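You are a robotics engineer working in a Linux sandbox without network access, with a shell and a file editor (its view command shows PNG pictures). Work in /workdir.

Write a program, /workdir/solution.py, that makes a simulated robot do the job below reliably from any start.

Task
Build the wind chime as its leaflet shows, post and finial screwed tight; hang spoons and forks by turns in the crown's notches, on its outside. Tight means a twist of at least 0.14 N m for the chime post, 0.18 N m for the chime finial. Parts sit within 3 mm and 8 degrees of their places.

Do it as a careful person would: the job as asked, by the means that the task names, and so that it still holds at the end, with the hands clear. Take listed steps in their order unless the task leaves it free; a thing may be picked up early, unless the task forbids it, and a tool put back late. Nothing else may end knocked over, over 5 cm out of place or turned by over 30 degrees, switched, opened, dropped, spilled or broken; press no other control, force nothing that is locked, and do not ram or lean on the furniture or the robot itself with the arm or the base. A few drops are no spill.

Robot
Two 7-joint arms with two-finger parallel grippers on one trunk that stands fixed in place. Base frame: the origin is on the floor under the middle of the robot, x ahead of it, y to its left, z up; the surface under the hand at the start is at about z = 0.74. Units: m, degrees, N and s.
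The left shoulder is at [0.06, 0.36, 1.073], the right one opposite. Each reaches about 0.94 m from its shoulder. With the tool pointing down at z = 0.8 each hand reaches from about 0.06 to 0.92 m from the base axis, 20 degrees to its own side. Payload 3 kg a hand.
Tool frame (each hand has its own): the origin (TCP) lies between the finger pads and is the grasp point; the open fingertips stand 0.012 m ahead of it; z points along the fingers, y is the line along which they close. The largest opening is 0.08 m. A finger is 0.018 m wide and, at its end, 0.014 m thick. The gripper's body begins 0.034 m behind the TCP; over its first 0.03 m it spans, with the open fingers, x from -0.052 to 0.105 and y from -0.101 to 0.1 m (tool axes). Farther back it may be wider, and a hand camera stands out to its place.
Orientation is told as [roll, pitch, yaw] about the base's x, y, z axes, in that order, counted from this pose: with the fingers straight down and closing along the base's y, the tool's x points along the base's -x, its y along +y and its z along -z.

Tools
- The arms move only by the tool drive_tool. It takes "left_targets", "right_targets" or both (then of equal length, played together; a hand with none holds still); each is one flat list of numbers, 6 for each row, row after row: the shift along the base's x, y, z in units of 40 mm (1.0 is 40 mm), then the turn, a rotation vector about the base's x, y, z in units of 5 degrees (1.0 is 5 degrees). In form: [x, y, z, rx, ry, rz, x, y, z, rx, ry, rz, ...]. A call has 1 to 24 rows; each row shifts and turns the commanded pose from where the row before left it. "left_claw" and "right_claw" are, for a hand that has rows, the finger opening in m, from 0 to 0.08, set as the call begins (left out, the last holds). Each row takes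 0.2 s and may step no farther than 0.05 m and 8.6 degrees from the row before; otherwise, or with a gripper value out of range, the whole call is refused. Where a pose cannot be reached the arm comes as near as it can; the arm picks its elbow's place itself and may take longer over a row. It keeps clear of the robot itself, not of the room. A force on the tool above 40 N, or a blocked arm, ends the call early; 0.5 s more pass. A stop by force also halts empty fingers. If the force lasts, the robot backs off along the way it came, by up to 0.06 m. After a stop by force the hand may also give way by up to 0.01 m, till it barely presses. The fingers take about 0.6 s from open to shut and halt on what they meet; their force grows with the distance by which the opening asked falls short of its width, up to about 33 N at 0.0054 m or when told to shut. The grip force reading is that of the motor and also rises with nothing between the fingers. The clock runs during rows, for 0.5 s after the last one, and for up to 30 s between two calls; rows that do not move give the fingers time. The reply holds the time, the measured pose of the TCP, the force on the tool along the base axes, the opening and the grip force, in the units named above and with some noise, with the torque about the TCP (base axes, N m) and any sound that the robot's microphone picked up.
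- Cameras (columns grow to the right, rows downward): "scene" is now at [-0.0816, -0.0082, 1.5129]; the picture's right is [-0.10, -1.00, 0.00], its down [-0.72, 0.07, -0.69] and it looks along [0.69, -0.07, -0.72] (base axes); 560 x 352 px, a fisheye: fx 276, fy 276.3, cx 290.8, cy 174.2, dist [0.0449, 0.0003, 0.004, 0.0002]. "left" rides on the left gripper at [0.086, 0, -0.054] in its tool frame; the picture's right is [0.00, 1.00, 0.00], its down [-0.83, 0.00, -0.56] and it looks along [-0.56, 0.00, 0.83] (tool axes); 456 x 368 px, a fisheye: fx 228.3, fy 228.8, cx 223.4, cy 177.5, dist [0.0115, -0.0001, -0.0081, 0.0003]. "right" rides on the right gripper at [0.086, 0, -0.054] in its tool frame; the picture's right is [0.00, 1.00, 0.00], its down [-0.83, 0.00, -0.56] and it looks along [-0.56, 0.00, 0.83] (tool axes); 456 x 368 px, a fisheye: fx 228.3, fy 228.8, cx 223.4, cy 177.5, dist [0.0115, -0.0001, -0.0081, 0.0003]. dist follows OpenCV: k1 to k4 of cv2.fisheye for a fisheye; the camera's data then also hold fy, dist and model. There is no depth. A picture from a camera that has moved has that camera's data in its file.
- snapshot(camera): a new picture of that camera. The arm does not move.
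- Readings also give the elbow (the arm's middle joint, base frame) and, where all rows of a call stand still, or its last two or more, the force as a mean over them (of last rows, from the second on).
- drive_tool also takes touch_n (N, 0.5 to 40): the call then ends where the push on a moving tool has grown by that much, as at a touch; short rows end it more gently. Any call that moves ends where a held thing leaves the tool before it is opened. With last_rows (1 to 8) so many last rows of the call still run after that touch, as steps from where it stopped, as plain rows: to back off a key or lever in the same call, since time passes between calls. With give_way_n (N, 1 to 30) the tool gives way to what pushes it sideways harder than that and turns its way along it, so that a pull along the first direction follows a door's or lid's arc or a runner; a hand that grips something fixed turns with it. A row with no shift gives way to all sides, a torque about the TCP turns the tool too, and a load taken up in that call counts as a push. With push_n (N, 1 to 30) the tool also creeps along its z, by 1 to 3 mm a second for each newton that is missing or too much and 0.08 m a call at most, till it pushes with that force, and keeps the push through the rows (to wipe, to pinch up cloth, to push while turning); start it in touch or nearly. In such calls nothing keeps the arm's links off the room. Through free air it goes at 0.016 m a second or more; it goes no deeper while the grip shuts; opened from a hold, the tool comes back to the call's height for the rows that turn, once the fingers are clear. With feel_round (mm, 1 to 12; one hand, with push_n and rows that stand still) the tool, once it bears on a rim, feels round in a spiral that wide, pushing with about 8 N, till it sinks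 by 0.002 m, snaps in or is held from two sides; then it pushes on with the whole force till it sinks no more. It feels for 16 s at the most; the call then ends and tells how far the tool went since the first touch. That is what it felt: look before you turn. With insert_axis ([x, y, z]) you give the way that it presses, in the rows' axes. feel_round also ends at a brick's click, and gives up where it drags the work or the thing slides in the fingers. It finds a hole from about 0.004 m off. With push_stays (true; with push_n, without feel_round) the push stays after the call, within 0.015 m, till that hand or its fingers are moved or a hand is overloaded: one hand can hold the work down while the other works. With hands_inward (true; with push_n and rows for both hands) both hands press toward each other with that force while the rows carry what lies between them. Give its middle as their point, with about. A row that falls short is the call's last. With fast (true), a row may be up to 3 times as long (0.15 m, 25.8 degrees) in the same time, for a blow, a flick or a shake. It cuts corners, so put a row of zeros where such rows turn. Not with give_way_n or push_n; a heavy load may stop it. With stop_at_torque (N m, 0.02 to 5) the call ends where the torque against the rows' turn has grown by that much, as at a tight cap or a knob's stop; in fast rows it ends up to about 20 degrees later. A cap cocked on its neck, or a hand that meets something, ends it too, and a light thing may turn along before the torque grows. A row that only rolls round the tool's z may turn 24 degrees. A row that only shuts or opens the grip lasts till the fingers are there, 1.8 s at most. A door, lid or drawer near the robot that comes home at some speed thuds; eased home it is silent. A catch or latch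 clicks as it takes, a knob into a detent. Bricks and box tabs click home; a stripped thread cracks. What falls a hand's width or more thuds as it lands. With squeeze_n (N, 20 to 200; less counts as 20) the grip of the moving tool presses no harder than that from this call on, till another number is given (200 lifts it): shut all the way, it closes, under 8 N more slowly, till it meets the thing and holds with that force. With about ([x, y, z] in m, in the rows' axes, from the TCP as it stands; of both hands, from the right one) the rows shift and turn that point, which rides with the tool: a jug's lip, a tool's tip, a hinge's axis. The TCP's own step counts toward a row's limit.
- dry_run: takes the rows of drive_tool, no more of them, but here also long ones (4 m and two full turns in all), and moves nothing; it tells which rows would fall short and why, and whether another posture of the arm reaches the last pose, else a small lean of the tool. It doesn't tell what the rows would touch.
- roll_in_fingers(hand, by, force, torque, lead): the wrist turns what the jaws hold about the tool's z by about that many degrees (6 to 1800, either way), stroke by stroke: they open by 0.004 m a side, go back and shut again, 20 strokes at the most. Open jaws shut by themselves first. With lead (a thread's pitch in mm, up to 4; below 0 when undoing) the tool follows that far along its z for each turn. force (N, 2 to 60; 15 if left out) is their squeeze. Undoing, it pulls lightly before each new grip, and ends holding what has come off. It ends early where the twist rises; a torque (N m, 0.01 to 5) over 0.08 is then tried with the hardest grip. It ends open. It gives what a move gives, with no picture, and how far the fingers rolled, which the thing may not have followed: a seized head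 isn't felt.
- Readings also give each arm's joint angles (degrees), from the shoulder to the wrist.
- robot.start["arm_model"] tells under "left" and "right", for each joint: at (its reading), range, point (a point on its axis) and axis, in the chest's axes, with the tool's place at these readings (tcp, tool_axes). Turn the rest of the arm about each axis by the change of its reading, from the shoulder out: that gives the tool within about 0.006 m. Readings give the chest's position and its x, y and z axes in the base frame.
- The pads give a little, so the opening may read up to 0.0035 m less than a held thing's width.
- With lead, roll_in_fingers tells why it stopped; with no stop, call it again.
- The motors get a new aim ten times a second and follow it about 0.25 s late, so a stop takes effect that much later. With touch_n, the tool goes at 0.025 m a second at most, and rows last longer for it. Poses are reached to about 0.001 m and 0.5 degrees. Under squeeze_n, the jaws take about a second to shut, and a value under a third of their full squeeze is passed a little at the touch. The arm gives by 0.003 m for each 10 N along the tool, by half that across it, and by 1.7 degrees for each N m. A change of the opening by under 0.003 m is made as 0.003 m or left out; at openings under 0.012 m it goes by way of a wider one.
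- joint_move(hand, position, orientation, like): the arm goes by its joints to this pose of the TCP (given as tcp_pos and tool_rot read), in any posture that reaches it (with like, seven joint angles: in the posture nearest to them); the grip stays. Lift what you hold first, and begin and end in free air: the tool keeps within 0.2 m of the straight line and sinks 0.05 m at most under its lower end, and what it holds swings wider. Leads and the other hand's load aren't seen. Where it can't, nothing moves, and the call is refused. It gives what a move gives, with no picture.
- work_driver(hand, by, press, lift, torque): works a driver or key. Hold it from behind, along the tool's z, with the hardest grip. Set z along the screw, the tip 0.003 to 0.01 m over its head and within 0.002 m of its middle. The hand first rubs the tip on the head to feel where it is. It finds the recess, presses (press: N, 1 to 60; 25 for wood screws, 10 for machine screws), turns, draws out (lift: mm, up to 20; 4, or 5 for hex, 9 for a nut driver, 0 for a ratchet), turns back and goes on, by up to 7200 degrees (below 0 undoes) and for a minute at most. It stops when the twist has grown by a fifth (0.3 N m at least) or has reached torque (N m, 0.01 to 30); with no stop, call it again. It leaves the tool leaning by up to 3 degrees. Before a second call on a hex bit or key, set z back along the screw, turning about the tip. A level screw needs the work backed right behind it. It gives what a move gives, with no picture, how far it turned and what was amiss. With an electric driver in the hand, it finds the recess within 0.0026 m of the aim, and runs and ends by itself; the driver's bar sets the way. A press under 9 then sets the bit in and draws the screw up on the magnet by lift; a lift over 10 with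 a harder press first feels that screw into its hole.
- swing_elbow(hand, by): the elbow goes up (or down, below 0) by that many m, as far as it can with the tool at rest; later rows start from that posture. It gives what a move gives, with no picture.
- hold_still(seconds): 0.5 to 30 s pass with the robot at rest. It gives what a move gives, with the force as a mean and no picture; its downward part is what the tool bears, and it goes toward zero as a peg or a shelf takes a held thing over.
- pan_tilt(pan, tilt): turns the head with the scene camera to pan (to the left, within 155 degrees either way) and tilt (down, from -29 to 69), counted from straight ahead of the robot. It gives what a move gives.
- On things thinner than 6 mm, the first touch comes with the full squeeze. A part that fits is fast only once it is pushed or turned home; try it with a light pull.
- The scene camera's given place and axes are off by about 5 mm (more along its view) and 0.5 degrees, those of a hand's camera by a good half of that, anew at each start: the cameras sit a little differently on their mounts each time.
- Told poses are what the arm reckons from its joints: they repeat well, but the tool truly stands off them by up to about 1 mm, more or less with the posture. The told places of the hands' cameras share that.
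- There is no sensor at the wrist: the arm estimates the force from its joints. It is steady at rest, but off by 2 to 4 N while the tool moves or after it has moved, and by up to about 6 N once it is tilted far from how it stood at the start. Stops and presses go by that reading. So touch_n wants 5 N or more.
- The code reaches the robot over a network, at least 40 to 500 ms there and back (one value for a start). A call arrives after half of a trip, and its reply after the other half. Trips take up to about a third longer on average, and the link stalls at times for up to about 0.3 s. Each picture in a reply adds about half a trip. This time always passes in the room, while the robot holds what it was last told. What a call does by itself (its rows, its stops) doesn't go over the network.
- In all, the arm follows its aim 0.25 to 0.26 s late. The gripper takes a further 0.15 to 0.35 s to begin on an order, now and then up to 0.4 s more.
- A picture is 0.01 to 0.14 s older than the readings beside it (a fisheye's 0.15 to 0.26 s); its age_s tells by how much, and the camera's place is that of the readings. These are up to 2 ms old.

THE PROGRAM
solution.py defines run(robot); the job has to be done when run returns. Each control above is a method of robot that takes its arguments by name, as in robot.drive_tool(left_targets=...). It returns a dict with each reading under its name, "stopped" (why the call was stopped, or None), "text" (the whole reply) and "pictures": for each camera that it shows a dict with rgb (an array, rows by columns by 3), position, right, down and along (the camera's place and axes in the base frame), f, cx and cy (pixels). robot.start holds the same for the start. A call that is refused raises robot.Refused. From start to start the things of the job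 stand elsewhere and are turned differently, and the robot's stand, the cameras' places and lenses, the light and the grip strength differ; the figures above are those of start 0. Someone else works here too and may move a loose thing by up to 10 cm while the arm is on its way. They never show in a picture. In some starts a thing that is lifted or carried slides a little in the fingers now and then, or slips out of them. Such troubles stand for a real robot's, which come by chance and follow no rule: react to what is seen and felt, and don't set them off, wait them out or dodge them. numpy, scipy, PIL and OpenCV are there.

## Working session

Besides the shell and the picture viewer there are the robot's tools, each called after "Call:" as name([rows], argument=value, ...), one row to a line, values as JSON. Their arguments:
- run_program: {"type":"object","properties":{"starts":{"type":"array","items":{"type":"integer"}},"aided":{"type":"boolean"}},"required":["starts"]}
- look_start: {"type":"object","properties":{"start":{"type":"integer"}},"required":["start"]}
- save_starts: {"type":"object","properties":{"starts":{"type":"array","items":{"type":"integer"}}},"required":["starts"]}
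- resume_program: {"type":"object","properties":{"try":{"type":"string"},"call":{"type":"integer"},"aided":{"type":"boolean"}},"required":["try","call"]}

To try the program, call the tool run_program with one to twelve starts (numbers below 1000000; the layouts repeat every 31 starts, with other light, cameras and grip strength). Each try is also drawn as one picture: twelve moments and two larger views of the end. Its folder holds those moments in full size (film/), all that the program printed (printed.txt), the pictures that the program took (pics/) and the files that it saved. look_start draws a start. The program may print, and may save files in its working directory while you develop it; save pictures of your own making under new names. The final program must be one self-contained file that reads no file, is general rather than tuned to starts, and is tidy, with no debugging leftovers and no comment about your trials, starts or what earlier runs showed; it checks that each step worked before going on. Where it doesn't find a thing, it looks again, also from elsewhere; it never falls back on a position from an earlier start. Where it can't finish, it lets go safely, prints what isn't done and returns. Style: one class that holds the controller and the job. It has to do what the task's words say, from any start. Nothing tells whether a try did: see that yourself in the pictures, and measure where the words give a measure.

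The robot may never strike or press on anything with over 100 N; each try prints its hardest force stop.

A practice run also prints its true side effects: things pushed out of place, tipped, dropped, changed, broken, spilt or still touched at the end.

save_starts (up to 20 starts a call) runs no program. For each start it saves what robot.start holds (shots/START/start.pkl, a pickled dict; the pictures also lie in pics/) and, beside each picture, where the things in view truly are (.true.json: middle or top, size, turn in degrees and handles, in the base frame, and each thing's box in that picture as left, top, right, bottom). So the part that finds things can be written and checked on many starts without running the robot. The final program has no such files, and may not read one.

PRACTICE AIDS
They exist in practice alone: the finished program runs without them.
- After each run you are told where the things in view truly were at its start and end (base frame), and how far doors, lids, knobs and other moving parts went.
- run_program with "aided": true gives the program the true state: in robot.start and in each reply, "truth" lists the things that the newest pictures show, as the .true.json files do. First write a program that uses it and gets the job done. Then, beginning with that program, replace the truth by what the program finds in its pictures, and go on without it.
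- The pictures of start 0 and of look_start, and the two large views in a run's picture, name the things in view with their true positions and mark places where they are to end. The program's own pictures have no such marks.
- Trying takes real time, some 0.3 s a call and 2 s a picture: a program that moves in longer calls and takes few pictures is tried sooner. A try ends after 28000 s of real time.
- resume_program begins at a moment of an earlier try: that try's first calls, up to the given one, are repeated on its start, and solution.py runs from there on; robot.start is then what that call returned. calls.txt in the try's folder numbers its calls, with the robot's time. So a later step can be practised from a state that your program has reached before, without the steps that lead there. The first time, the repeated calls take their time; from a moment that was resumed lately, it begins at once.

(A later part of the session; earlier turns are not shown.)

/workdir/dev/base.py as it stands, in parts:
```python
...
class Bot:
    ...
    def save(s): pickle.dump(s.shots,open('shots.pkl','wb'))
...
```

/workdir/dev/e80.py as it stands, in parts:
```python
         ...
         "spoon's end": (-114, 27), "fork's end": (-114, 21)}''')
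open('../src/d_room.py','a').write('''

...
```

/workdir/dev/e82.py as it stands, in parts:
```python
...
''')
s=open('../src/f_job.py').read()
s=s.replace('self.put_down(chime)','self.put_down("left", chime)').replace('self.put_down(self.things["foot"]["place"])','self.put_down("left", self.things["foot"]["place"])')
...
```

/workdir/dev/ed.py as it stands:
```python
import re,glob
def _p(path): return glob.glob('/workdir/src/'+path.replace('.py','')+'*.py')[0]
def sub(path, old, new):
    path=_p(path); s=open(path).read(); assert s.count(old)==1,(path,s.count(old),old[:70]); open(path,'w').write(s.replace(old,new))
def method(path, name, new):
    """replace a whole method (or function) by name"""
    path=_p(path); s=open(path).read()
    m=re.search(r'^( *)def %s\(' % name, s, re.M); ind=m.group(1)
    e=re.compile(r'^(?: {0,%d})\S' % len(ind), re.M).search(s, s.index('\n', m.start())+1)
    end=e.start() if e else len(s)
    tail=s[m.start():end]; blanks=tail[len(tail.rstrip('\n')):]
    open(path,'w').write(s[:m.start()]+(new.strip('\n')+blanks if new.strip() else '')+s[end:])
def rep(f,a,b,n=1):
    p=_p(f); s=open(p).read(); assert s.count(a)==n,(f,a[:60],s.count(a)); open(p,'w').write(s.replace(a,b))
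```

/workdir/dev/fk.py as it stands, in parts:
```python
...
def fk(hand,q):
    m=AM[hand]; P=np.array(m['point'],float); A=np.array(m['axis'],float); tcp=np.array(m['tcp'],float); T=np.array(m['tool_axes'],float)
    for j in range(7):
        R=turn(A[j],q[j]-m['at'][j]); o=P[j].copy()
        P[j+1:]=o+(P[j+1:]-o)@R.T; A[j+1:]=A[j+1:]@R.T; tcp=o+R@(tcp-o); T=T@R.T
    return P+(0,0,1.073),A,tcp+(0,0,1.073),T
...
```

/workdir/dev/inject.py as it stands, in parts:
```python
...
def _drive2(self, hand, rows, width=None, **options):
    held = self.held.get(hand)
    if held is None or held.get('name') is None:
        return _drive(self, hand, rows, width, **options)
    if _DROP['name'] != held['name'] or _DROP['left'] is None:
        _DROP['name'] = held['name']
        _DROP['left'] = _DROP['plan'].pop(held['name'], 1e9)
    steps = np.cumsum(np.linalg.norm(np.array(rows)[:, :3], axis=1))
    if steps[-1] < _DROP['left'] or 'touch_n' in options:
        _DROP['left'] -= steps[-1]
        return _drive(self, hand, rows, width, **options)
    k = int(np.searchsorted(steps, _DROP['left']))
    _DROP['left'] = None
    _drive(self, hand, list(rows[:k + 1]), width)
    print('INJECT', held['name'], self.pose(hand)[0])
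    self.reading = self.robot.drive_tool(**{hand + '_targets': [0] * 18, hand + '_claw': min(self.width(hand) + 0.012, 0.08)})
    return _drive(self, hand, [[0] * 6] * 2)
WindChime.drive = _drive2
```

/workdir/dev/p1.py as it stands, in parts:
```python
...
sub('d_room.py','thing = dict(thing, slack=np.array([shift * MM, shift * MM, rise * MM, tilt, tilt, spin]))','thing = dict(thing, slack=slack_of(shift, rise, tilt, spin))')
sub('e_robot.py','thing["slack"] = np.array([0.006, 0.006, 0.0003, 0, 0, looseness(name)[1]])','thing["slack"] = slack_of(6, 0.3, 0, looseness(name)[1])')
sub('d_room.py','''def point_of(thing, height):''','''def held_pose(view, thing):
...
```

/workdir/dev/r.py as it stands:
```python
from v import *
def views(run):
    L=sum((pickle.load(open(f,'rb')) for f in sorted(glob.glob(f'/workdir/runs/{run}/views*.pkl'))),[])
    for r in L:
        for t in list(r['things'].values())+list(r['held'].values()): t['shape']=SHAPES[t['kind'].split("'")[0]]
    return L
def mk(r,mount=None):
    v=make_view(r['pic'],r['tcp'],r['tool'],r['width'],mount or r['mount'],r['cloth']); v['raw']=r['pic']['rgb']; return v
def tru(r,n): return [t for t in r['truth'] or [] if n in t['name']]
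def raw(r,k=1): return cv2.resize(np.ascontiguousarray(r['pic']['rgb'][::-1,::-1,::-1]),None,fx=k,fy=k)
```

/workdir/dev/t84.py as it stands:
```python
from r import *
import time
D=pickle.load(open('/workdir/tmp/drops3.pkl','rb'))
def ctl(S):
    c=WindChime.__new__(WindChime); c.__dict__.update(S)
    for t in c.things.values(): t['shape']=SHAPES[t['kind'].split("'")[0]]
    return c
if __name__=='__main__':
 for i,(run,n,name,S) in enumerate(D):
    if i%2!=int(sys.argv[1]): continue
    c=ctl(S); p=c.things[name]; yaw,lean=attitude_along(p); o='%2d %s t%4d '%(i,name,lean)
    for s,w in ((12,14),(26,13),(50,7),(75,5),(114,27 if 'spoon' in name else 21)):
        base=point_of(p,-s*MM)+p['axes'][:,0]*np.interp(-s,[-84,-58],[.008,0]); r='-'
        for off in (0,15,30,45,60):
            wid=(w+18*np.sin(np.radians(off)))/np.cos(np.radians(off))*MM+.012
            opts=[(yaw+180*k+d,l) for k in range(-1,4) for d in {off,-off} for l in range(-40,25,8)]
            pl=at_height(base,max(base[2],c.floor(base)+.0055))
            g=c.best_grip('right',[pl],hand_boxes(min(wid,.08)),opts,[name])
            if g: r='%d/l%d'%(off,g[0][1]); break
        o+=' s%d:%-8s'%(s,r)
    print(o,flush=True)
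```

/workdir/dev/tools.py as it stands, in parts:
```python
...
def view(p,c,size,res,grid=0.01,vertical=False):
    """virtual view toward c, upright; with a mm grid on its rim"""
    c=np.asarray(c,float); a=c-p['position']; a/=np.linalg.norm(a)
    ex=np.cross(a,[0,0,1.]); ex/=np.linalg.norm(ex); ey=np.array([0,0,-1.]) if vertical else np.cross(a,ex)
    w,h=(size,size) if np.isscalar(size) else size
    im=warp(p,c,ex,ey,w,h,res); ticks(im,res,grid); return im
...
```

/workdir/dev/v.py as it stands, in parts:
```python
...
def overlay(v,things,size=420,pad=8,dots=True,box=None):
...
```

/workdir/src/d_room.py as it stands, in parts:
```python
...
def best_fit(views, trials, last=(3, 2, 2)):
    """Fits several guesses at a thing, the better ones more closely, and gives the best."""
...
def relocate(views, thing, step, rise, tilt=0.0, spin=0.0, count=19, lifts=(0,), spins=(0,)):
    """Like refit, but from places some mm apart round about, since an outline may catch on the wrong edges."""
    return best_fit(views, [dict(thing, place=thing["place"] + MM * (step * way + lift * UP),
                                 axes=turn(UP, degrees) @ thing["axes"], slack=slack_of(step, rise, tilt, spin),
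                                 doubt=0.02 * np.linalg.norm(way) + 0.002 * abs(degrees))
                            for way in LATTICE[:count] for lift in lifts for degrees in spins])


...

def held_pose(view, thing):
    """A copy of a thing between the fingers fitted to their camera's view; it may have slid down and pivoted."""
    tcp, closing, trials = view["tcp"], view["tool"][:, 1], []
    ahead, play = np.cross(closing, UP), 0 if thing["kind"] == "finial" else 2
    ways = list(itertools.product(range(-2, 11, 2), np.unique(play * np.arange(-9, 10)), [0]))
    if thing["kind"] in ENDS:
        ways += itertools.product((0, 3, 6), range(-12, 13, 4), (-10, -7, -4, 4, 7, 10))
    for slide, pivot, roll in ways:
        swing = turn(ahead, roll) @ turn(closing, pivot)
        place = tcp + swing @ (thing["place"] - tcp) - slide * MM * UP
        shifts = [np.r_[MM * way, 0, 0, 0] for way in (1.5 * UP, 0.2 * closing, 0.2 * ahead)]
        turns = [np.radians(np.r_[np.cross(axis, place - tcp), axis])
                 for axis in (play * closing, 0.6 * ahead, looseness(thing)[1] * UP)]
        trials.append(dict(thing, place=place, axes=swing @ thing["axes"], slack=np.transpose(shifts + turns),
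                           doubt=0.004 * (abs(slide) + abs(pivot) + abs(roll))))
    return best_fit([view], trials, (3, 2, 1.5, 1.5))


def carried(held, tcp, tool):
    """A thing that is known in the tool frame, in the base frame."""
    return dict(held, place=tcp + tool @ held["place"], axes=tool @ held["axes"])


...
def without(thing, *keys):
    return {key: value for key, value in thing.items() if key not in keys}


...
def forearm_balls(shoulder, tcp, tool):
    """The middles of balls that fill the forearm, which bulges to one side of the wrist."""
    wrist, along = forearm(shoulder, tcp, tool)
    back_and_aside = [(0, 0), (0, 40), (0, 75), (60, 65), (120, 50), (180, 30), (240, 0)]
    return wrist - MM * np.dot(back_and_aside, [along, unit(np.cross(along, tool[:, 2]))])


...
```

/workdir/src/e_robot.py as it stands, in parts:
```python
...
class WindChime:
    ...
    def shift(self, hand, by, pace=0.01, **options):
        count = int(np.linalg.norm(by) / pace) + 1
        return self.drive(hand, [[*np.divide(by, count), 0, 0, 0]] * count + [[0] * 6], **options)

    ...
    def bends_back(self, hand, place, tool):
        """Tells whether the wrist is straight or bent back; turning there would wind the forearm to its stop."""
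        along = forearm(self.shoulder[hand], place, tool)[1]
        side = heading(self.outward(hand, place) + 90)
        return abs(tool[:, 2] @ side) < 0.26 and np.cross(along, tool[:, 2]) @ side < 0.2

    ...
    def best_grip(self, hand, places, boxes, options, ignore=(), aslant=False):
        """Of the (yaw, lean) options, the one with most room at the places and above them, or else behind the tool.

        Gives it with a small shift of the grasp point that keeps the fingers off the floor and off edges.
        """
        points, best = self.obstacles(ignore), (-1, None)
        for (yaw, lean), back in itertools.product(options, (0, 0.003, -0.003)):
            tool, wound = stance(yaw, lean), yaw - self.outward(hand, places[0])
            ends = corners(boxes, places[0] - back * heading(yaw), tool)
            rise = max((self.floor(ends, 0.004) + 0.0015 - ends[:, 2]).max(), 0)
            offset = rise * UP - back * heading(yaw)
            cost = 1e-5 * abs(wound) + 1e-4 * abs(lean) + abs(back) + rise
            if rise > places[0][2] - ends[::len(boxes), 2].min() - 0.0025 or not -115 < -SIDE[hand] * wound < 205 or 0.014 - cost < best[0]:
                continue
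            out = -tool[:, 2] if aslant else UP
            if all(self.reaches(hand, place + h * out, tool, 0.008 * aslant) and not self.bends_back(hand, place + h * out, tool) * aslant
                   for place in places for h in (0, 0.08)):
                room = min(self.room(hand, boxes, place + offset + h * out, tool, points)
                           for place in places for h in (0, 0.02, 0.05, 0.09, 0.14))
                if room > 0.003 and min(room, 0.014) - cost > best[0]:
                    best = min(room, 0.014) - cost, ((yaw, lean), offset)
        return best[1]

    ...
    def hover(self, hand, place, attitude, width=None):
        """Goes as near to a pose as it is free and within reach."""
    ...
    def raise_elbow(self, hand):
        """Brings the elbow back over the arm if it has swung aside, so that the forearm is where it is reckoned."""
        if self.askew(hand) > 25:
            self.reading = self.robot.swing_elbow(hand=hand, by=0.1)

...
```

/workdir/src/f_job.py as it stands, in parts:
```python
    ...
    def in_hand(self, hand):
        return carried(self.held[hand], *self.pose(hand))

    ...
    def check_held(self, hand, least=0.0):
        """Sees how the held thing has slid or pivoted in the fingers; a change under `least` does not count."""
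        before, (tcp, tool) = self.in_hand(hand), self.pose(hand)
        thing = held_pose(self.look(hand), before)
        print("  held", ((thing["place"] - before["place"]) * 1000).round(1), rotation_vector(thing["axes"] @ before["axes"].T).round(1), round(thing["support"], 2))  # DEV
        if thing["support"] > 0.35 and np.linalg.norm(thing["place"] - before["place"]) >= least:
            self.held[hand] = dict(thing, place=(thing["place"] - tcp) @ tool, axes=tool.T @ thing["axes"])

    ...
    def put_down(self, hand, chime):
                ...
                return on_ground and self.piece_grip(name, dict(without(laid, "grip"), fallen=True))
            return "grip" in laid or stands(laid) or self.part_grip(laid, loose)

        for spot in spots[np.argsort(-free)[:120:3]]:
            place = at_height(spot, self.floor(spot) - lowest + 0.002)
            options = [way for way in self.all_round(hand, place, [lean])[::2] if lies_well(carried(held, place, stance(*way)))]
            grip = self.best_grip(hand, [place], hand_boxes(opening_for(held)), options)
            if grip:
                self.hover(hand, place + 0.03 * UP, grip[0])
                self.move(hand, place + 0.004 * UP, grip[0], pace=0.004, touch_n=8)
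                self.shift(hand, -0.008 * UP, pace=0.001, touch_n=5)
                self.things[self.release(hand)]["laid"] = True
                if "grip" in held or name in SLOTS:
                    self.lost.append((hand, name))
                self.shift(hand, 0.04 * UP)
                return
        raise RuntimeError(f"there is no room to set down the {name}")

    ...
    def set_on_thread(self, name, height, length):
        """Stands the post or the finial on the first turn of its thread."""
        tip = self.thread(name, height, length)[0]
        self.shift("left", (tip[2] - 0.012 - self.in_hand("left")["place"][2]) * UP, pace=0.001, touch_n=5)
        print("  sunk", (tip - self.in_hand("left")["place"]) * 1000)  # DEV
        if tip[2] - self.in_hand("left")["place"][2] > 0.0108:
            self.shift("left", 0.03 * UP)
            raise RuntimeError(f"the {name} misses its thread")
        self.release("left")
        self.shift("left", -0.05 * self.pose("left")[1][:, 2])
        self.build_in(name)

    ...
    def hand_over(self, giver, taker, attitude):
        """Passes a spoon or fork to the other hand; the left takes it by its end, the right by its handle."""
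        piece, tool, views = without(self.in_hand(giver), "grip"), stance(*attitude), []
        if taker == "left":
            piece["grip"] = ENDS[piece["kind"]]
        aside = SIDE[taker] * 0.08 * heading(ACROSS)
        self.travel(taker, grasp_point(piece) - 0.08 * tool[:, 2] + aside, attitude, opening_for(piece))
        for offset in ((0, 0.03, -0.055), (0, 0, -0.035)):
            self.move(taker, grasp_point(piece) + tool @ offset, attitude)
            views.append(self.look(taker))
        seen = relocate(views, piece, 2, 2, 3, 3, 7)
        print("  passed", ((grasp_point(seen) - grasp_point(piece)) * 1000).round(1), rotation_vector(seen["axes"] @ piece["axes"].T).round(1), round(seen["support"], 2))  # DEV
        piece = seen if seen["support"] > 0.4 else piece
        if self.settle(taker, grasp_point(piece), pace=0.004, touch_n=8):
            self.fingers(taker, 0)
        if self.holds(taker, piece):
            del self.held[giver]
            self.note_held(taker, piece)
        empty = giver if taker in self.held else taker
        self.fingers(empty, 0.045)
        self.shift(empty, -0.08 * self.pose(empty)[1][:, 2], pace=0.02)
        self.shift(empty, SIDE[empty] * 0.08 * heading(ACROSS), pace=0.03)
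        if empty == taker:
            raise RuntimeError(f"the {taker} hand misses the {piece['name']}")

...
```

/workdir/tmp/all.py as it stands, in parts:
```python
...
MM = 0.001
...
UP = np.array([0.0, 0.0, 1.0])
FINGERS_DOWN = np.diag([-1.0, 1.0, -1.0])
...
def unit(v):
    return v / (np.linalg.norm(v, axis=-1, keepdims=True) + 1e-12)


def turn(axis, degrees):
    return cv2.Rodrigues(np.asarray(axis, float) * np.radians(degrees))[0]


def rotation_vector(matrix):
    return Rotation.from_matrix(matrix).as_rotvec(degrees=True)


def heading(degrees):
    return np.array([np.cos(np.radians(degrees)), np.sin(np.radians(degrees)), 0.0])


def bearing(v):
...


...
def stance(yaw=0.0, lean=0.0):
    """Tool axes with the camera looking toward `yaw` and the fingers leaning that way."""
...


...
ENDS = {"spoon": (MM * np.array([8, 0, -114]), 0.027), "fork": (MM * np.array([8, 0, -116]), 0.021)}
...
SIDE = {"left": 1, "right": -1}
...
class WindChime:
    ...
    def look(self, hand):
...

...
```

View /workdir/tmp/a.png

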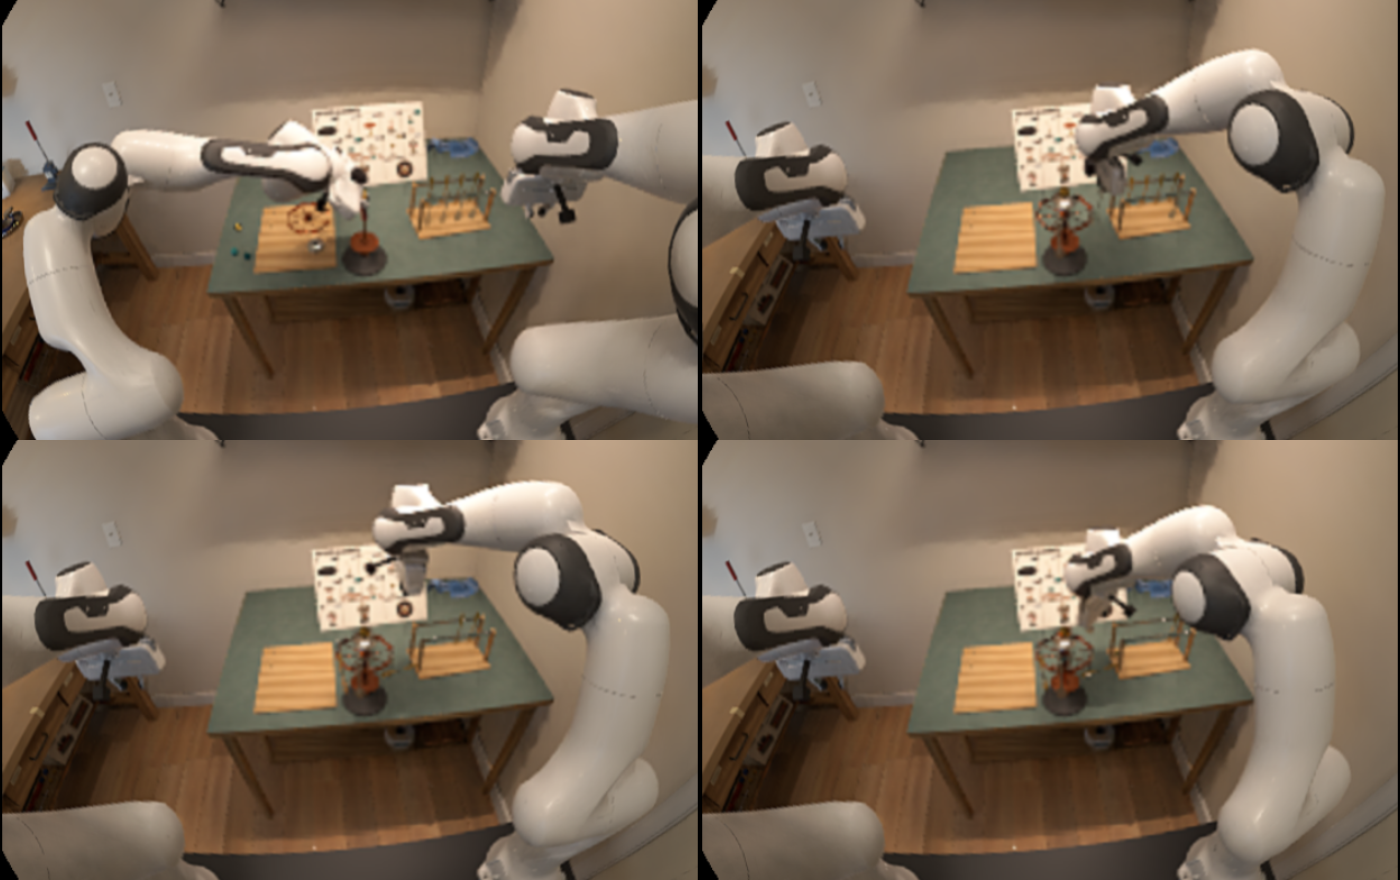

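```bash
cd /workdir/dev; cat > t102.py <<'E'
from fk import *
import re
rows=[]
for f in sorted(glob.glob('/workdir/runs/04[234]_start*/log.txt')):
    for l in open(f,errors='ignore'):
        m=re.match(r'\s+\.\d+ drive ([lr]) t\d+ \[.*?\] \[.*?\] F .* q (.*)',l)
        if m: rows.append(({'l':'left','r':'right'}[m[1]],np.array(m[2].split(),float)))
rng=np.random.default_rng(0); rows=[rows[i] for i in rng.choice(len(rows),3000,False)]
def fa(shoulder,tcp,tool,n):
    flange=tcp-0.207*tool[:,2]-shoulder; along=flange
    for _ in range(n):
        span=flange-0.088*unit(along-(along@tool[:,2])*tool[:,2]); length=np.linalg.norm(span)
        slope=12+np.degrees(np.arccos(min((length**2+0.393**2-0.327**2)/(2*0.393*length),1)))
        along=turn(heading(bearing(span)+90),slope)@span/length
    return shoulder+span,along
def balls(w,al,z,s): return w-MM*np.dot([(0,0),(0,40),(0,75),(60,65),(120,50),(180,30),(240,0)],[al,s*unit(np.cross(al,z))])
E_={1:[],2:[],3:[]}; meta=[]
for h,q in rows:
    P,A,tcp,T=fk(h,q)
    if tcp[2]>0.95: continue
    tb=balls(P[5],A[4],T[2]*np.sign(q[5]+1e-9),SIDE[h]); meta.append((h=='left',*q))
    for n in E_:
        w,al=fa(P[1],tcp,T.T,n); E_[n].append(np.linalg.norm(balls(w,al,T[2],SIDE[h])-tb,axis=1)[:5].max())
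for n in E_: print(n,len(E_[n]),np.percentile(E_[n],[50,75,90,97,99.5]).round(3))
meta=np.array(meta); e=np.array(E_[2]); print(np.c_[meta,e*1000][np.argsort(-e)[:60:5]].round().astype(int))
E
python t102.py
```

```text
1 1005 [0.161 0.261 0.265 0.268 0.27 ]
2 1005 [0.238 0.261 0.265 0.269 0.294]
3 1005 [0.178 0.261 0.264 0.268 0.274]
[[   1   -4   50   12  112  -15  -26 -186  367]
 [   1   39   36   -1  122   -6   -7    6  294]
 [   1   41   37  -27  127  -51  -14   64  279]
 [   1  -23   60   62  101   12   42 -101  276]
 [   1  -25   55   59  104   21   43 -107  273]
 [   1    2   44   20  104  -14   29  -44  271]
 [   1   -9   37   24  114  -27   34  -52  269]
 [   1    1   35   18  117   -8   31   83  269]
 [   1   11   36   14  122  -20   24   34  268]
 [   1    3   60   38   82   33   51 -114  268]
 [   1   11   56   20   86   41   39   69  268]
 [   1  -12   50   34   92   40   57 -121  267]]
```

```bash
cd /workdir/dev; sed -i 's/tb=balls(P\[5\],A\[4\],/tb=balls(P[5],A[4]*np.sign(A[4]@(P[5]-P[3])),/' t102.py; python t102.py
```

```text
1 1005 [0.02  0.038 0.057 0.093 0.158]
2 1005 [0.016 0.031 0.051 0.097 0.239]
3 1005 [0.016 0.031 0.05  0.087 0.175]
[[   1   -4   50   12  112  -15  -26 -186  257]
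 [   0  143  -25 -130  152    6  -33 -208  239]
 [   1   26   42    1  107  -12    0   10  220]
 [   1   39   36   -1  122   -6   -7    6  183]
 [   1   45   43  -31  125  -47  -18   64  175]
 [   1  -27   60   62  104   13   41 -102  104]
 [   0   67   35  -66  136   52   42   13   97]
 [   1  -24   57   59   95   15   53 -103   90]
 [   0  -24   34   43  122  -25   31  -49   86]
 [   0   -2   58   59   71  -52   84 -200   77]
 [   1   36   61  -37   95  -44   14  -70   68]
 [   0    3   50   30   98  -35   42    8   65]]
```

```bash
cd /workdir; sed -n '1405,1475p' runs/044_start89/log.txt | grep -av "check_grip\|headroom\| view" | cut -c1-130 | sed 's/ F .* w / w /; s/ q .*//' | head -50; grep -a "Trouble\|INJECT" runs/044_start87/log.txt | cut -c1-80
```

```text
      .562 drive l t1182 [0.7568, 0.3801, 0.7525] [-0.1, -0.1, 1.7] w 0.042 0.0
     #562 shut left finial
      .563 drive l t1184 [0.7569, 0.3802, 0.7526] [-0.1, -0.1, 1.7] w 0.0254 28.5
      .564 drive l t1186 [0.7563, 0.3802, 0.7828] [-0.1, -0.1, 1.7] w 0.0254 28.2
    #564 carry_near left (-34.65,0.1)
      .565 drive l t1192 [0.6845, 0.1465, 0.7837] [0.1, -0.1, -34.7] w 0.0125 28.2
Trouble: the finial has turned in the fingers
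#566 recover
 #566 back_off left
      .567 drive l t1196 [0.685, 0.1468, 0.8132] [0.1, -0.1, -34.7] w 0.0125 27.7
 #567 back_off right
 #567 park right
 #567 put_down left [0.6309, -0.0346, 0.7404]
      .568 drive l t1199 [0.6848, 0.147, 0.888] [0.1, -0.1, -34.7] w 0.0125 28.1
      .569 drive l t1201 [0.7078, 0.224, 0.8877] [-0.1, -0.1, -21.8] w 0.0125 28.1
      .570 drive l t1204 [0.7077, 0.2238, 0.7929] [-0.1, -0.1, -21.8] w 0.0125 28.0
      .571 drive l t1206 [0.7079, 0.2235, 0.7833] [-0.1, -0.1, -21.8] w 0.0125 27.8
    >> 571 stopped in row 5 (left hand): the force on the tool changed by as much as was asked; the commanded pose now lies on the
      .572 drive l t1208 [0.7081, 0.2233, 0.7833] [-0.1, -0.1, -21.8] w 0.0125 28.1
    >> 572 stopped in row 5 (left hand): the force on the tool changed by as much as was asked; the commanded pose now lies on the
  #572 release left
      .573 drive l t1210 [0.7081, 0.2234, 0.7833] [-0.1, -0.1, -21.8] w 0.0264 0.1
      .574 drive l t1212 [0.7078, 0.2238, 0.8232] [-0.1, -0.1, -21.8] w 0.0264 0.1
 #574 park left
      .575 drive l t1215 [0.7074, 0.2236, 1.0707] [-0.1, -0.1, -21.8] w 0.0264 0.0
      .576 drive l t1217 [0.5001, 0.3403, 1.0689] [0.3, 0.2, -0.1] w 0.0264 0.1
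      .577 joint l t1219 [0.42, 0.4502, 1.0505] [0.0, -0.1, 0.2] w 0.0264 0.1
 #577 find_lost
  #577 search left finial
      .578 drive l t1222 [0.637, 0.1767, 1.0505] [0.2, 0.0, -12.0] w 0.0264 0.0
      .579 drive l t1224 [0.6365, 0.1776, 0.9998] [-0.4, 0.0, -12.0] w 0.0264 0.0
      .581 drive l t1226 [0.6607, 0.295, 0.9999] [0.2, -0.1, -12.0] w 0.0264 0.1
   cand finial [0.711 0.235 0.748] 0.87 0.61 [0. 0. 1.]
#582 fit_finial
 #582 set_on_thread finial 0.255 0.012
  #582 thread finial 0.255 0.012
   #582 take_part finial 0.255
    #582 make_room finial . [0.6309, -0.0346, 0.7404]
     #582 study finial
      #582 look_round left [0.7102, 0.2351, 0.803]
      .583 drive l t1232 [0.695, 0.222, 0.9997] [0.0, 0.2, -140.8] w 0.0799 0.1
      .584 drive l t1234 [0.6951, 0.2227, 0.8035] [0.0, 0.2, -140.8] w 0.0799 0.1
      .586 drive l t1238 [0.7214, 0.2203, 0.8031] [-0.1, -0.3, -50.7] w 0.0799 0.1
      .588 drive l t1243 [0.7258, 0.2477, 0.8035] [-0.1, 0.1, 39.0] w 0.0799 0.1
INJECT post [0.7997 0.2099 1.0032]
Trouble: the post has turned in the fingers
Trouble: the post is out of reach
Trouble: the post slipped out of the fingers
Trouble: the post is out of reach
Trouble: the chime is not to be seen
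INJECT disc [0.6004 0.2906 0.8096]
Trouble: the disc has turned in the fingers
INJECT tube [ 0.6058 -0.0317  1.0835]
Trouble: the tube slipped out of the fingers
Trouble: the tube is not to be found
INJECT bead 2 [0.6382 0.1862 0.8999]
Trouble: the bead 2 has turned in the fingers
INJECT finial [0.7284 0.2602 0.7843]
Trouble: the finial has turned in the fingers
```

```bash
cd /workdir/dev; python - <<'E'
from ed import *
rep('d_room.py','''    """The middles of balls that fill the forearm, which bulges to one side of the wrist."""''','''    """The middles of balls that fill the forearm, which bulges to the inner side of the wrist."""''')
rep('d_room.py','[along, unit(np.cross(along, tool[:, 2]))])','[along, np.sign(shoulder[1]) * unit(np.cross(along, tool[:, 2]))])')
rep('f_job.py','''        self.shift("left", (tip[2] - 0.012 - self''','''        self.shift("left", (tip[2] - 0.015 - self''')
rep('f_job.py','''["place"][2] > 0.0108:''','''["place"][2] > 0.0125:''')
rep('f_job.py','''                self.hover(hand, place + 0.03 * UP, grip[0])
''','''                self.hover(hand, place + 0.14 * UP, grip[0])
                self.raise_elbow(hand)
                self.hover(hand, place + 0.03 * UP, grip[0])
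''')
rep('e_robot.py','''            cost = 1e-5 * abs(wound) + 1e-4 * abs(lean) + abs(back) + rise
''','''            straight = self.bends_back(hand, places[0], tool)
            cost = 1e-5 * abs(wound) + 1e-4 * abs(lean) + abs(back) + rise + 0.004 * straight
''')
E
sed -i 's/    return _drive(self, hand, \[\[0\] \* 6\] \* 2)/    self.reading = self.robot.drive_tool(**{hand + "_targets": [0] * 30, hand + "_claw": 0})\n    return _drive(self, hand, [[0] * 6] * 2)/' inject.py; tail -5 inject.py
cat > t103.py <<'E'
from r import *
import re
def pivoted(views,piece,tcp,closing):
    trials=[]
    for pivot,slide in itertools.product(range(-40,41,4),(0,4,8)):
        swing=turn(closing,pivot); place=tcp+swing@(piece['place']-tcp-slide*MM*piece['axes'][:,2])
        shifts=[np.r_[1.5*MM*w,0,0,0] for w in np.eye(3)]
        turns=[np.radians(np.r_[np.cross(a,place-tcp),a]) for a in (3*closing,1.5*piece['axes'][:,0],piece['axes'][:,2])]
        trials.append(dict(piece,place=place,axes=swing@piece['axes'],slack=np.transpose(shifts+turns),doubt=0.001*abs(pivot)+0.004*slide))
    return best_fit(views,trials)
ims=[]
for run in sys.argv[1:]:
    L=views(run); log=open(f'/workdir/runs/{run}/log.txt',errors='ignore').read().split('\n'); last={}; at={}
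    for l in log:
        m=re.match(r'\s+\.\d+ \w+ ([lr]) t\d+ (\[.*?\]) (\[.*?\])',l)
        if m: last[{'l':'left','r':'right'}[m[1]]]=(np.array(eval(m[2])),Rotation.from_euler('xyz',eval(m[3]),degrees=True).as_matrix()@FINGERS_DOWN)
        m=re.match(r'\s+view (\d+)',l)
        if m: at[int(m[1])]=dict(last)
    ks=[k for k,r in enumerate(L) if 'hand_over' in r['stage']]
    for k in ks[::2]:
        r=L[k]; giver=list(r['held'])[0]; tcp,tool=at[k][giver]; piece=carried(r['held'][giver],tcp,tool); V=[mk(L[k]),mk(L[k+1])]
        a=relocate(V,piece,2,2,3,3,7); b=pivoted(V,piece,tcp,tool[:,1]); end=lambda p:p['place']+p['axes']@ENDS[p['kind']][0]
        print(run,k,giver,'old',round(a['support'],2),((end(a)-end(piece))*1000).round(),'new',round(b['support'],2),((end(b)-end(piece))*1000).round(),rotation_vector(b['axes']@piece['axes'].T).round())
        ims.append(overlay(V[1],[b],300))
save(ims[:15],5)
E
python t103.py 044_start91 $(grep -a -l "  passed" ../runs/04[0-3]*/log.txt | cut -d/ -f3 | head -6)
```

```text
    print('INJECT', held['name'], self.pose(hand)[0])
    self.reading = self.robot.drive_tool(**{hand + '_targets': [0] * 18, hand + '_claw': min(self.width(hand) + 0.012, 0.08)})
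    self.reading = self.robot.drive_tool(**{hand + "_targets": [0] * 30, hand + "_claw": 0})
    return _drive(self, hand, [[0] * 6] * 2)
WindChime.drive = _drive2
044_start91 137 right old 0.49 [-0.  6.  2.] new 0.5 [-0.  5.  1.] [-1.  1.  0.]
044_start91 139 left old 0.34 [ 1. -4. -2.] new 0.41 [-0.  1.  0.] [4. 2. 2.]
044_start91 141 right old 0.63 [ 1. -4. -0.] new 0.62 [ 1. -4. -0.] [-1. -1.  1.]
044_start91 143 left old 0.54 [-0. -3.  1.] new 0.54 [-0. -3.  1.] [ 0.  0. -1.]
044_start91 173 right old 0.45 [-2.  2.  1.] new 0.5 [-4. 10. -9.] [-7. -3. -1.]
041_start56 14 right old 0.37 [-1.  2.  0.] new 0.46 [-1.  1. -6.] [-4. -1. -0.]Traceback (most recent call last):
  File "/workdir/dev/t103.py", line 23, in <module>
    print(run,k,giver,'old',round(a['support'],2),((end(a)-end(piece))*1000).round(),'new',round(b['support'],2),((end(b)-end(piece))*1000).round(),rotation_vector(b['axes']@piece['axes'].T).round())
                                                    ~~~^^^
  File "/workdir/dev/t103.py", line 22, in <lambda>
    a=relocate(V,piece,2,2,3,3,7); b=pivoted(V,piece,tcp,tool[:,1]); end=lambda p:p['place']+p['axes']@ENDS[p['kind']][0]
                                                                                                       ~~~~^^^^^^^^^^^
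KeyError: "spoon's end"
```

View /workdir/tmp/a.png

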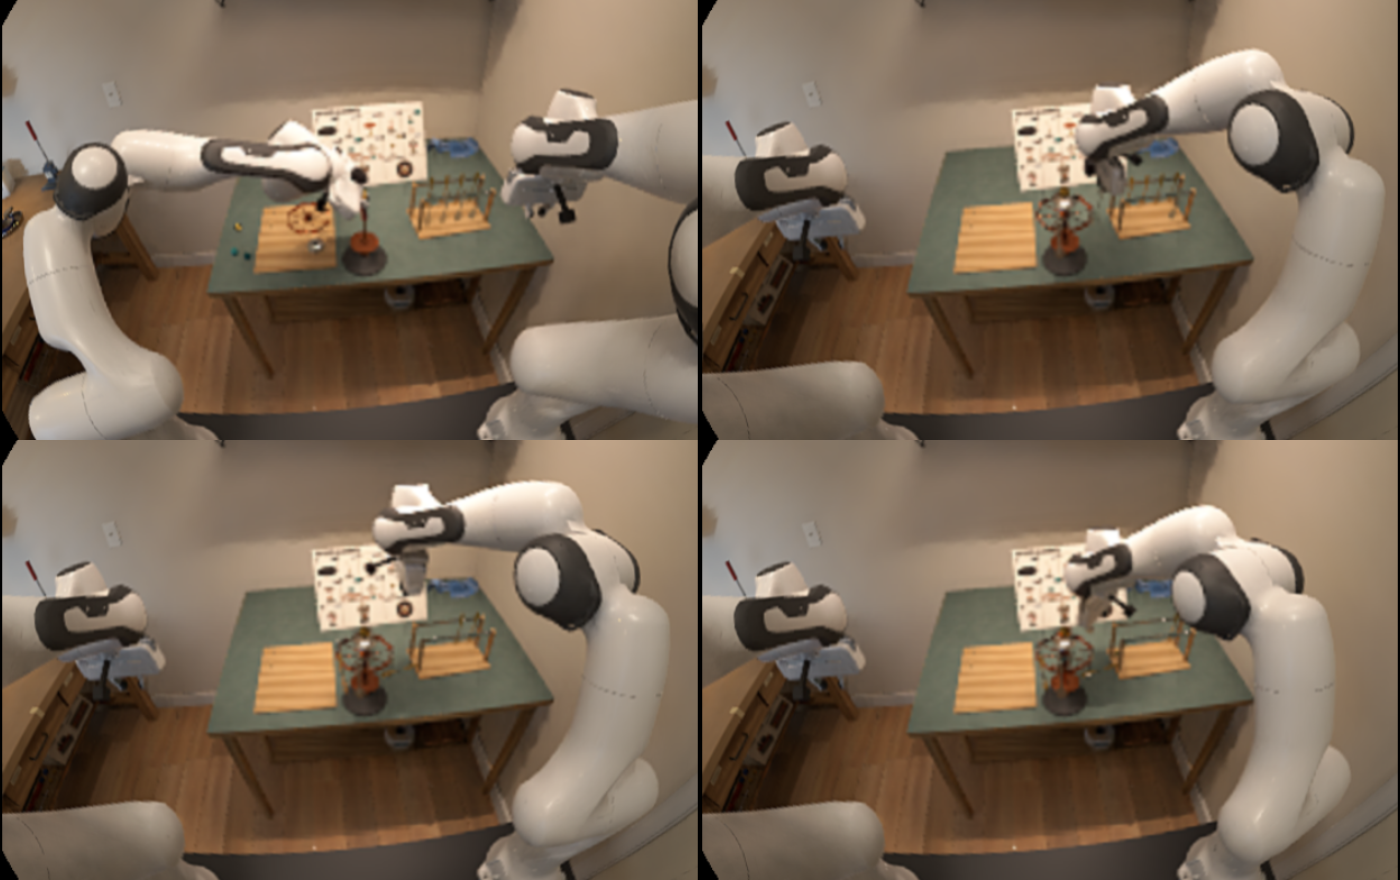

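```bash
cd /workdir/dev; sed -i "s/ENDS\[p\['kind'\]\]/ENDS[p['kind'].split(chr(39))[0]]/" t103.py; python t103.py 044_start91 $(grep -a -l "  passed" ../runs/04[0-3]*/log.txt | cut -d/ -f3 | head -6) | tail -n +6
```

```text
041_start56 14 right old 0.37 [-1.  2.  0.] new 0.46 [-1.  1. -6.] [-4. -1. -0.]
041_start56 16 left old 0.5 [ 1. -1. -2.] new 0.62 [-0.  3. -7.] [-4. -1.  0.]
042_start68 194 right old 0.37 [0. 3. 2.] new 0.4 [ -0.   3. -12.] [-8. -2. -0.]
042_start68 196 left old 0.46 [ 2. -2. -1.] new 0.46 [ 1. -2. -1.] [ 1.  0. -1.]
042_start68 223 right old 0.34 [0. 1. 0.] new 0.37 [ 1. -9. 20.] [11.  2.  1.]
042_start68 225 left old 0.46 [ 1. -3. -1.] new 0.61 [-0.  2. -7.] [-2. -0.  0.]
042_start68 263 right old 0.47 [-1. -7. -6.] new 0.42 [-1. -1. -1.] [0. 0. 1.]
042_start68 265 left old 0.53 [-1.  2.  2.] new 0.53 [-1.  4.  0.] [-0.  1.  2.]
042_start69 129 right old 0.42 [1. 4. 0.] new 0.4 [ 0.  4. -5.] [-3. -1. -0.]
042_start69 131 left old 0.58 [ 1. -4. -4.] new 0.59 [ 1. -4. -4.] [-2.  0. -1.]
042_start69 176 right old 0.61 [-1.  0.  0.] new 0.61 [-1.  0.  0.] [-1. -1.  1.]
042_start69 178 right old 0.64 [-2.  1. -0.] new 0.62 [-1. -1.  2.] [ 0. -2.  2.]
042_start69 180 right old 0.64 [-2.  2.  2.] new 0.6 [-2.  1.  4.] [ 1. -1.  1.]
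042_start69 182 right old 0.55 [-2.  4.  4.] new 0.58 [-2.  2.  8.] [ 4. -0.  1.]
042_start71 135 right old 0.41 [ 0. -4. -2.] new 0.4 [-0. -4. -2.] [ 0. -1. -0.]
```

View /workdir/tmp/a.png

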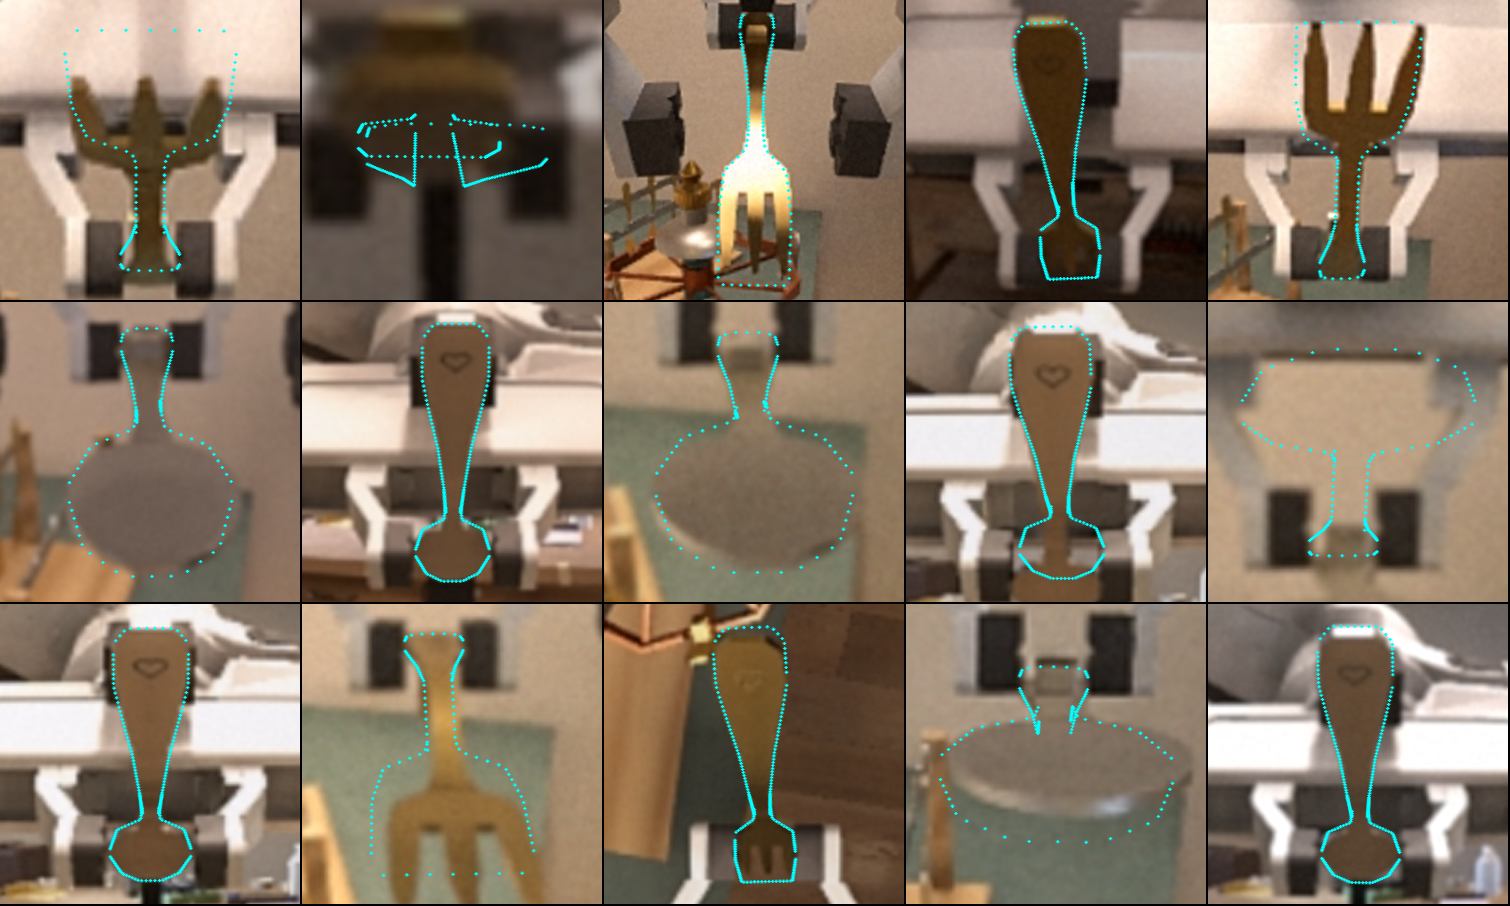

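```bash
cd /workdir/dev; python - <<'E'
from ed import *
rep('d_room.py','''def held_pose(view, thing):
    """A copy of a thing between the fingers fitted to their camera's view; it may have slid down and pivoted."""
    tcp, closing, trials = view["tcp"], view["tool"][:, 1], []''','''def held_pose(views, thing):
    """A copy of a held thing fitted to views, the first from the hand that holds it; it may have slid and pivoted."""
    tcp, closing, trials = views[0]["tcp"], views[0]["tool"][:, 1], []''')
rep('d_room.py','return best_fit([view], trials, (3, 2, 1.5, 1.5))','return best_fit(views, trials, (3, 2, 1.5, 1.5))')
rep('f_job.py','held_pose(self.look(hand), before)','held_pose([self.look(hand)], before)')
rep('f_job.py','''without(self.in_hand(giver), "grip"), stance(*attitude), []''','''without(self.in_hand(giver), "grip"), stance(*attitude), [self.look(giver)]''')
rep('f_job.py','for offset in ((0, 0.03, -0.055), (0, 0, -0.035)):','for offset in ((0, 0.08, -0.05), (0, 0, -0.04)):')
rep('f_job.py','seen = relocate(views, piece, 2, 2, 3, 3, 7)','seen = relocate(views[1:], held_pose(views, piece), 1.5, 1.5, 2, 2, 7)')
rep('f_job.py','piece = seen if seen["support"] > 0.4 else piece','piece = seen if seen["support"] > 0.35 else piece')
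E
cat mall.sh; ./mall.sh 2>&1 | tail -15
```

```text
#!/bin/bash
cd /workdir/dev; python mock.py -kTrouble 0 | cut -c1-400 | tee ../tmp/m0.txt | grep -q FAIL && { cat ../tmp/m0.txt; exit; }
(python mock.py -kTrouble $(seq 1 15) > ../tmp/m1.txt 2>&1 &  python mock.py -kTrouble $(seq 16 30) > ../tmp/m2.txt 2>&1; wait)
cat ../tmp/m[012].txt | grep -v '^$' > ../tmp/m.txt; grep -c . ../tmp/m.txt; head -1 ../tmp/m.txt | cut -c1-100; grep -v '^[0-9]* t[0-9]* n[0-9]* cpu[0-9]* *$' ../tmp/m.txt | cut -c1-240 | head -8
31
0 t425 n169 cpu2 Trouble: the post misses its thread Trouble: the post misses its thread Trouble: th
0 t425 n169 cpu2 Trouble: the post misses its thread Trouble: the post misses its thread Trouble: the post misses its thread Trouble: the post misses its thread Trouble: the post misses its thread Trouble: the post misses its thread Trouble
1 t427 n168 cpu1 Trouble: the post misses its thread Trouble: the post misses its thread Trouble: the post misses its thread Trouble: the post misses its thread Trouble: the post misses its thread Trouble: the post misses its thread Trouble
2 t427 n171 cpu1 Trouble: the post misses its thread Trouble: the post misses its thread Trouble: the post misses its thread Trouble: the post misses its thread Trouble: the post misses its thread Trouble: the post misses its thread Trouble
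3 t428 n169 cpu2 Trouble: the post misses its thread Trouble: the post misses its thread Trouble: the post misses its thread Trouble: the post misses its thread Trouble: the post misses its thread Trouble: the post misses its thread Trouble
4 t365 n146 cpu1 Trouble: the post misses its thread Trouble: the post misses its thread Trouble: the post misses its thread Trouble: the post misses its thread Trouble: the post misses its thread Trouble: the post misses its thread Trouble
5 t360 n145 cpu2 Trouble: the post misses its thread Trouble: the post misses its thread Trouble: the post misses its thread Trouble: the post misses its thread Trouble: the post misses its thread Trouble: the post misses its thread Trouble
6 t428 n169 cpu1 Trouble: the post misses its thread Trouble: the post misses its thread Trouble: the post misses its thread Trouble: the post misses its thread Trouble: the post misses its thread Trouble: the post misses its thread Trouble
7 t428 n171 cpu2 Trouble: the post misses its thread Trouble: the post misses its thread Trouble: the post misses its thread Trouble: the post misses its thread Trouble: the post misses its thread Trouble: the post misses its thread Trouble
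```

```bash
cd /workdir/dev; grep -n "touch_n" -A4 mock.py | cut -c1-220 | head -20
```

```text
41:            if k.get('touch_n')==5 and len(rows)<10 and h in m.c.held and m.c.held[h]['kind'] in('post','finial') and m.p[h][2]>0.9: m.p[h]=m.p[h]+0.004*UP
42-            m.t+=0.8; w=k.get(h+'_claw')
43-            if w is not None:
44-                assert 0<=w<=0.08
45-                if w<m.w[h] and w<0.005:
```

```bash
cd /workdir/dev; sed -i "41s/.*/            if k.get('touch_n')==5 and h in m.c.held and m.c.held[h]['kind'] in('post','finial') and m.p[h][2]>0.9 and sys._getframe(3).f_code.co_name=='set_on_thread': m.p[h]=m.p[h]+0.007*UP/" mock.py; python mock.py -kTrouble 0 | cut -c1-200
```

```text
0 t1349 n484 cpu6  
```

```bash
cd /workdir/dev; ./mall.sh 2>&1 | tail -8; cat t100.py | head -40
```

```text
31
0 t1349 n484 cpu6  
13 t1365 n497 cpu7 [('wrist', 'right', 135)] 
from t84 import *
import re
for run,name in (('043_start75','fork 4'),('043_start79','fork 1')):
    for f in sorted(glob.glob('/workdir/runs/%s/state_*.pkl'%run),key=lambda f:-int(re.findall(r'state_(\d+)',f)[0])):
        S=pickle.load(open(f,'rb'))
        if S['things'].get(name,{}).get('merit',0)>.5: D.append((run,int(re.findall(r'state_(\d+)',f)[0]),name,S)); break
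if __name__=='__main__':
  ims=[]
  for i in (1,9,19,22,24,25):
    run,n,name,S=D[i]; c=ctl(S); c.things[name]['kind']=name.split()[0]; im=np.full((330,400,3),255,np.uint8); f=middle_of(c.things[name])
    for k,t in c.things.items():
        for p in surface(t): cv2.circle(im,(int(200-(p[1]-f[1])*800),int(165-(p[0]-f[0])*800)),1,(0,0,255) if k==name else (int(min(255,max(0,p[2]-.74)*1500)),120,0),-1)
    p=c.things[name]['place']; cv2.circle(im,(int(200-(p[1]-f[1])*800),int(165-(p[0]-f[0])*800)),5,(0,0,0),1)
    w=next(c.pinch_ways(name),None); print(i,run,n,f.round(3),c.things[name]['place'].round(3),bool(c.piece_grip(name,c.things[name])),w and (w[0],w[1][0][2],w[4]))
    cv2.putText(im,'%d %s'%(i,name),(3,320),0,.5,(0,0,0),1); ims.append(im)
  save(ims,3)
```

```bash
cd /workdir/dev; grep -n "wrist'" mock.py | cut -c1-260; python mock.py -k'#' 13 | head -3 | cut -c1-200; sed -n 1,30p mock.py | cut -c1-200
```

```text
30:            if not -225<q<135: m.bad.append(('wrist',h,int(q)))
13 t1365 n497 cpu7 [('wrist', 'right', 135)] 
"""kinematic mock: perfect vision, checks planning and syntax. usage: mock.py [-v] starts..."""
from v import *
import io,contextlib,traceback,time
FIN={}
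try: FIN=pickle.load(open('/workdir/dev/finials.pkl','rb'))
except Exception: pass
def world(s):
    tr=T.truth(s); g=lambda n:[t for t in tr if n in t['name']]; W={}
    base=lambda t:[*t['centre'][:2],t['foot_top_z'][0]]
    cr=np.array(base(g('crown')[0])); by=g('crown')[0]['yaw']+90; R=turn(UP,by)
    W['board']=new_thing('board',at_height(cr+R@[-0.075,0.04,0],TABLE),by)
    W['crown']=new_thing('crown',cr,by); W['tube']=new_thing('tube',cr+R@[-0.025,0.125,0]); W['post']=new_thing('post',cr+R@[0.045,0.125,0])
    W['foot']=new_thing('foot',base(g('foot')[0]))
    for n,d in(('disc',[-0.16,0.105,0]),('dome',[-0.13,-0.025,0])): W[n]=new_thing(n,base(g(n)[0]) if g(n) else cr+d)
    B=[[*b[:2],round(b[2],3)] for b in map(base,g('bead'))]+[cr+[-0.085,0.125,0],cr+[-0.135,0.05,0]]
    W['bead 1'],W['bead 2']=new_thing('bead',B[0]),new_thing('bead',B[1])
    W['finial']=dict(new_thing('finial',[0,0,0]),**FIN[s%31]) if s%31 in FIN else rested(new_thing('finial',[0,0,0]),(*(cr+[-0.24,-0.05,0])[:2],45*s,(90,119,119)[s%3]),TABLE)
    f=g('fork'); y=wrap(f[0]['yaw']+90,180); c=np.mean([t['centre'] for t in f],0)
    W['rack']=new_thing('rack',at_height(c+turn(UP,y)@[-0.044,0.0135,0],TABLE),y)
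    return W,(0.57 if cr[0]>0.82 else 0.52)
class Mock:
    class Refused(Exception): pass
    def __init__(m,s):
        m.start=T.start(s); m.W,m.edge=world(s); m.t=0; m.calls=0; m.bad=[]
        m.p={h:np.array(m.start[h+'_tcp_pos']) for h in SIDE}; m.R={h:T.rpy(*m.start[h+'_tool_rot']) for h in SIDE}; m.yaw={h:0. for h in SIDE}; m.w={h:0.08 for h in SIDE}
    def reply(m):
        m.calls+=1; r=dict(stopped=None,text='',t=m.t)
        for h in SIDE:
            q=SIDE[h]*(m.yaw[h]-bearing(m.p[h]-[0.06,0.36*SIDE[h],0]))
            if not -225<q<135: m.bad.append(('wrist',h,int(q)))
```

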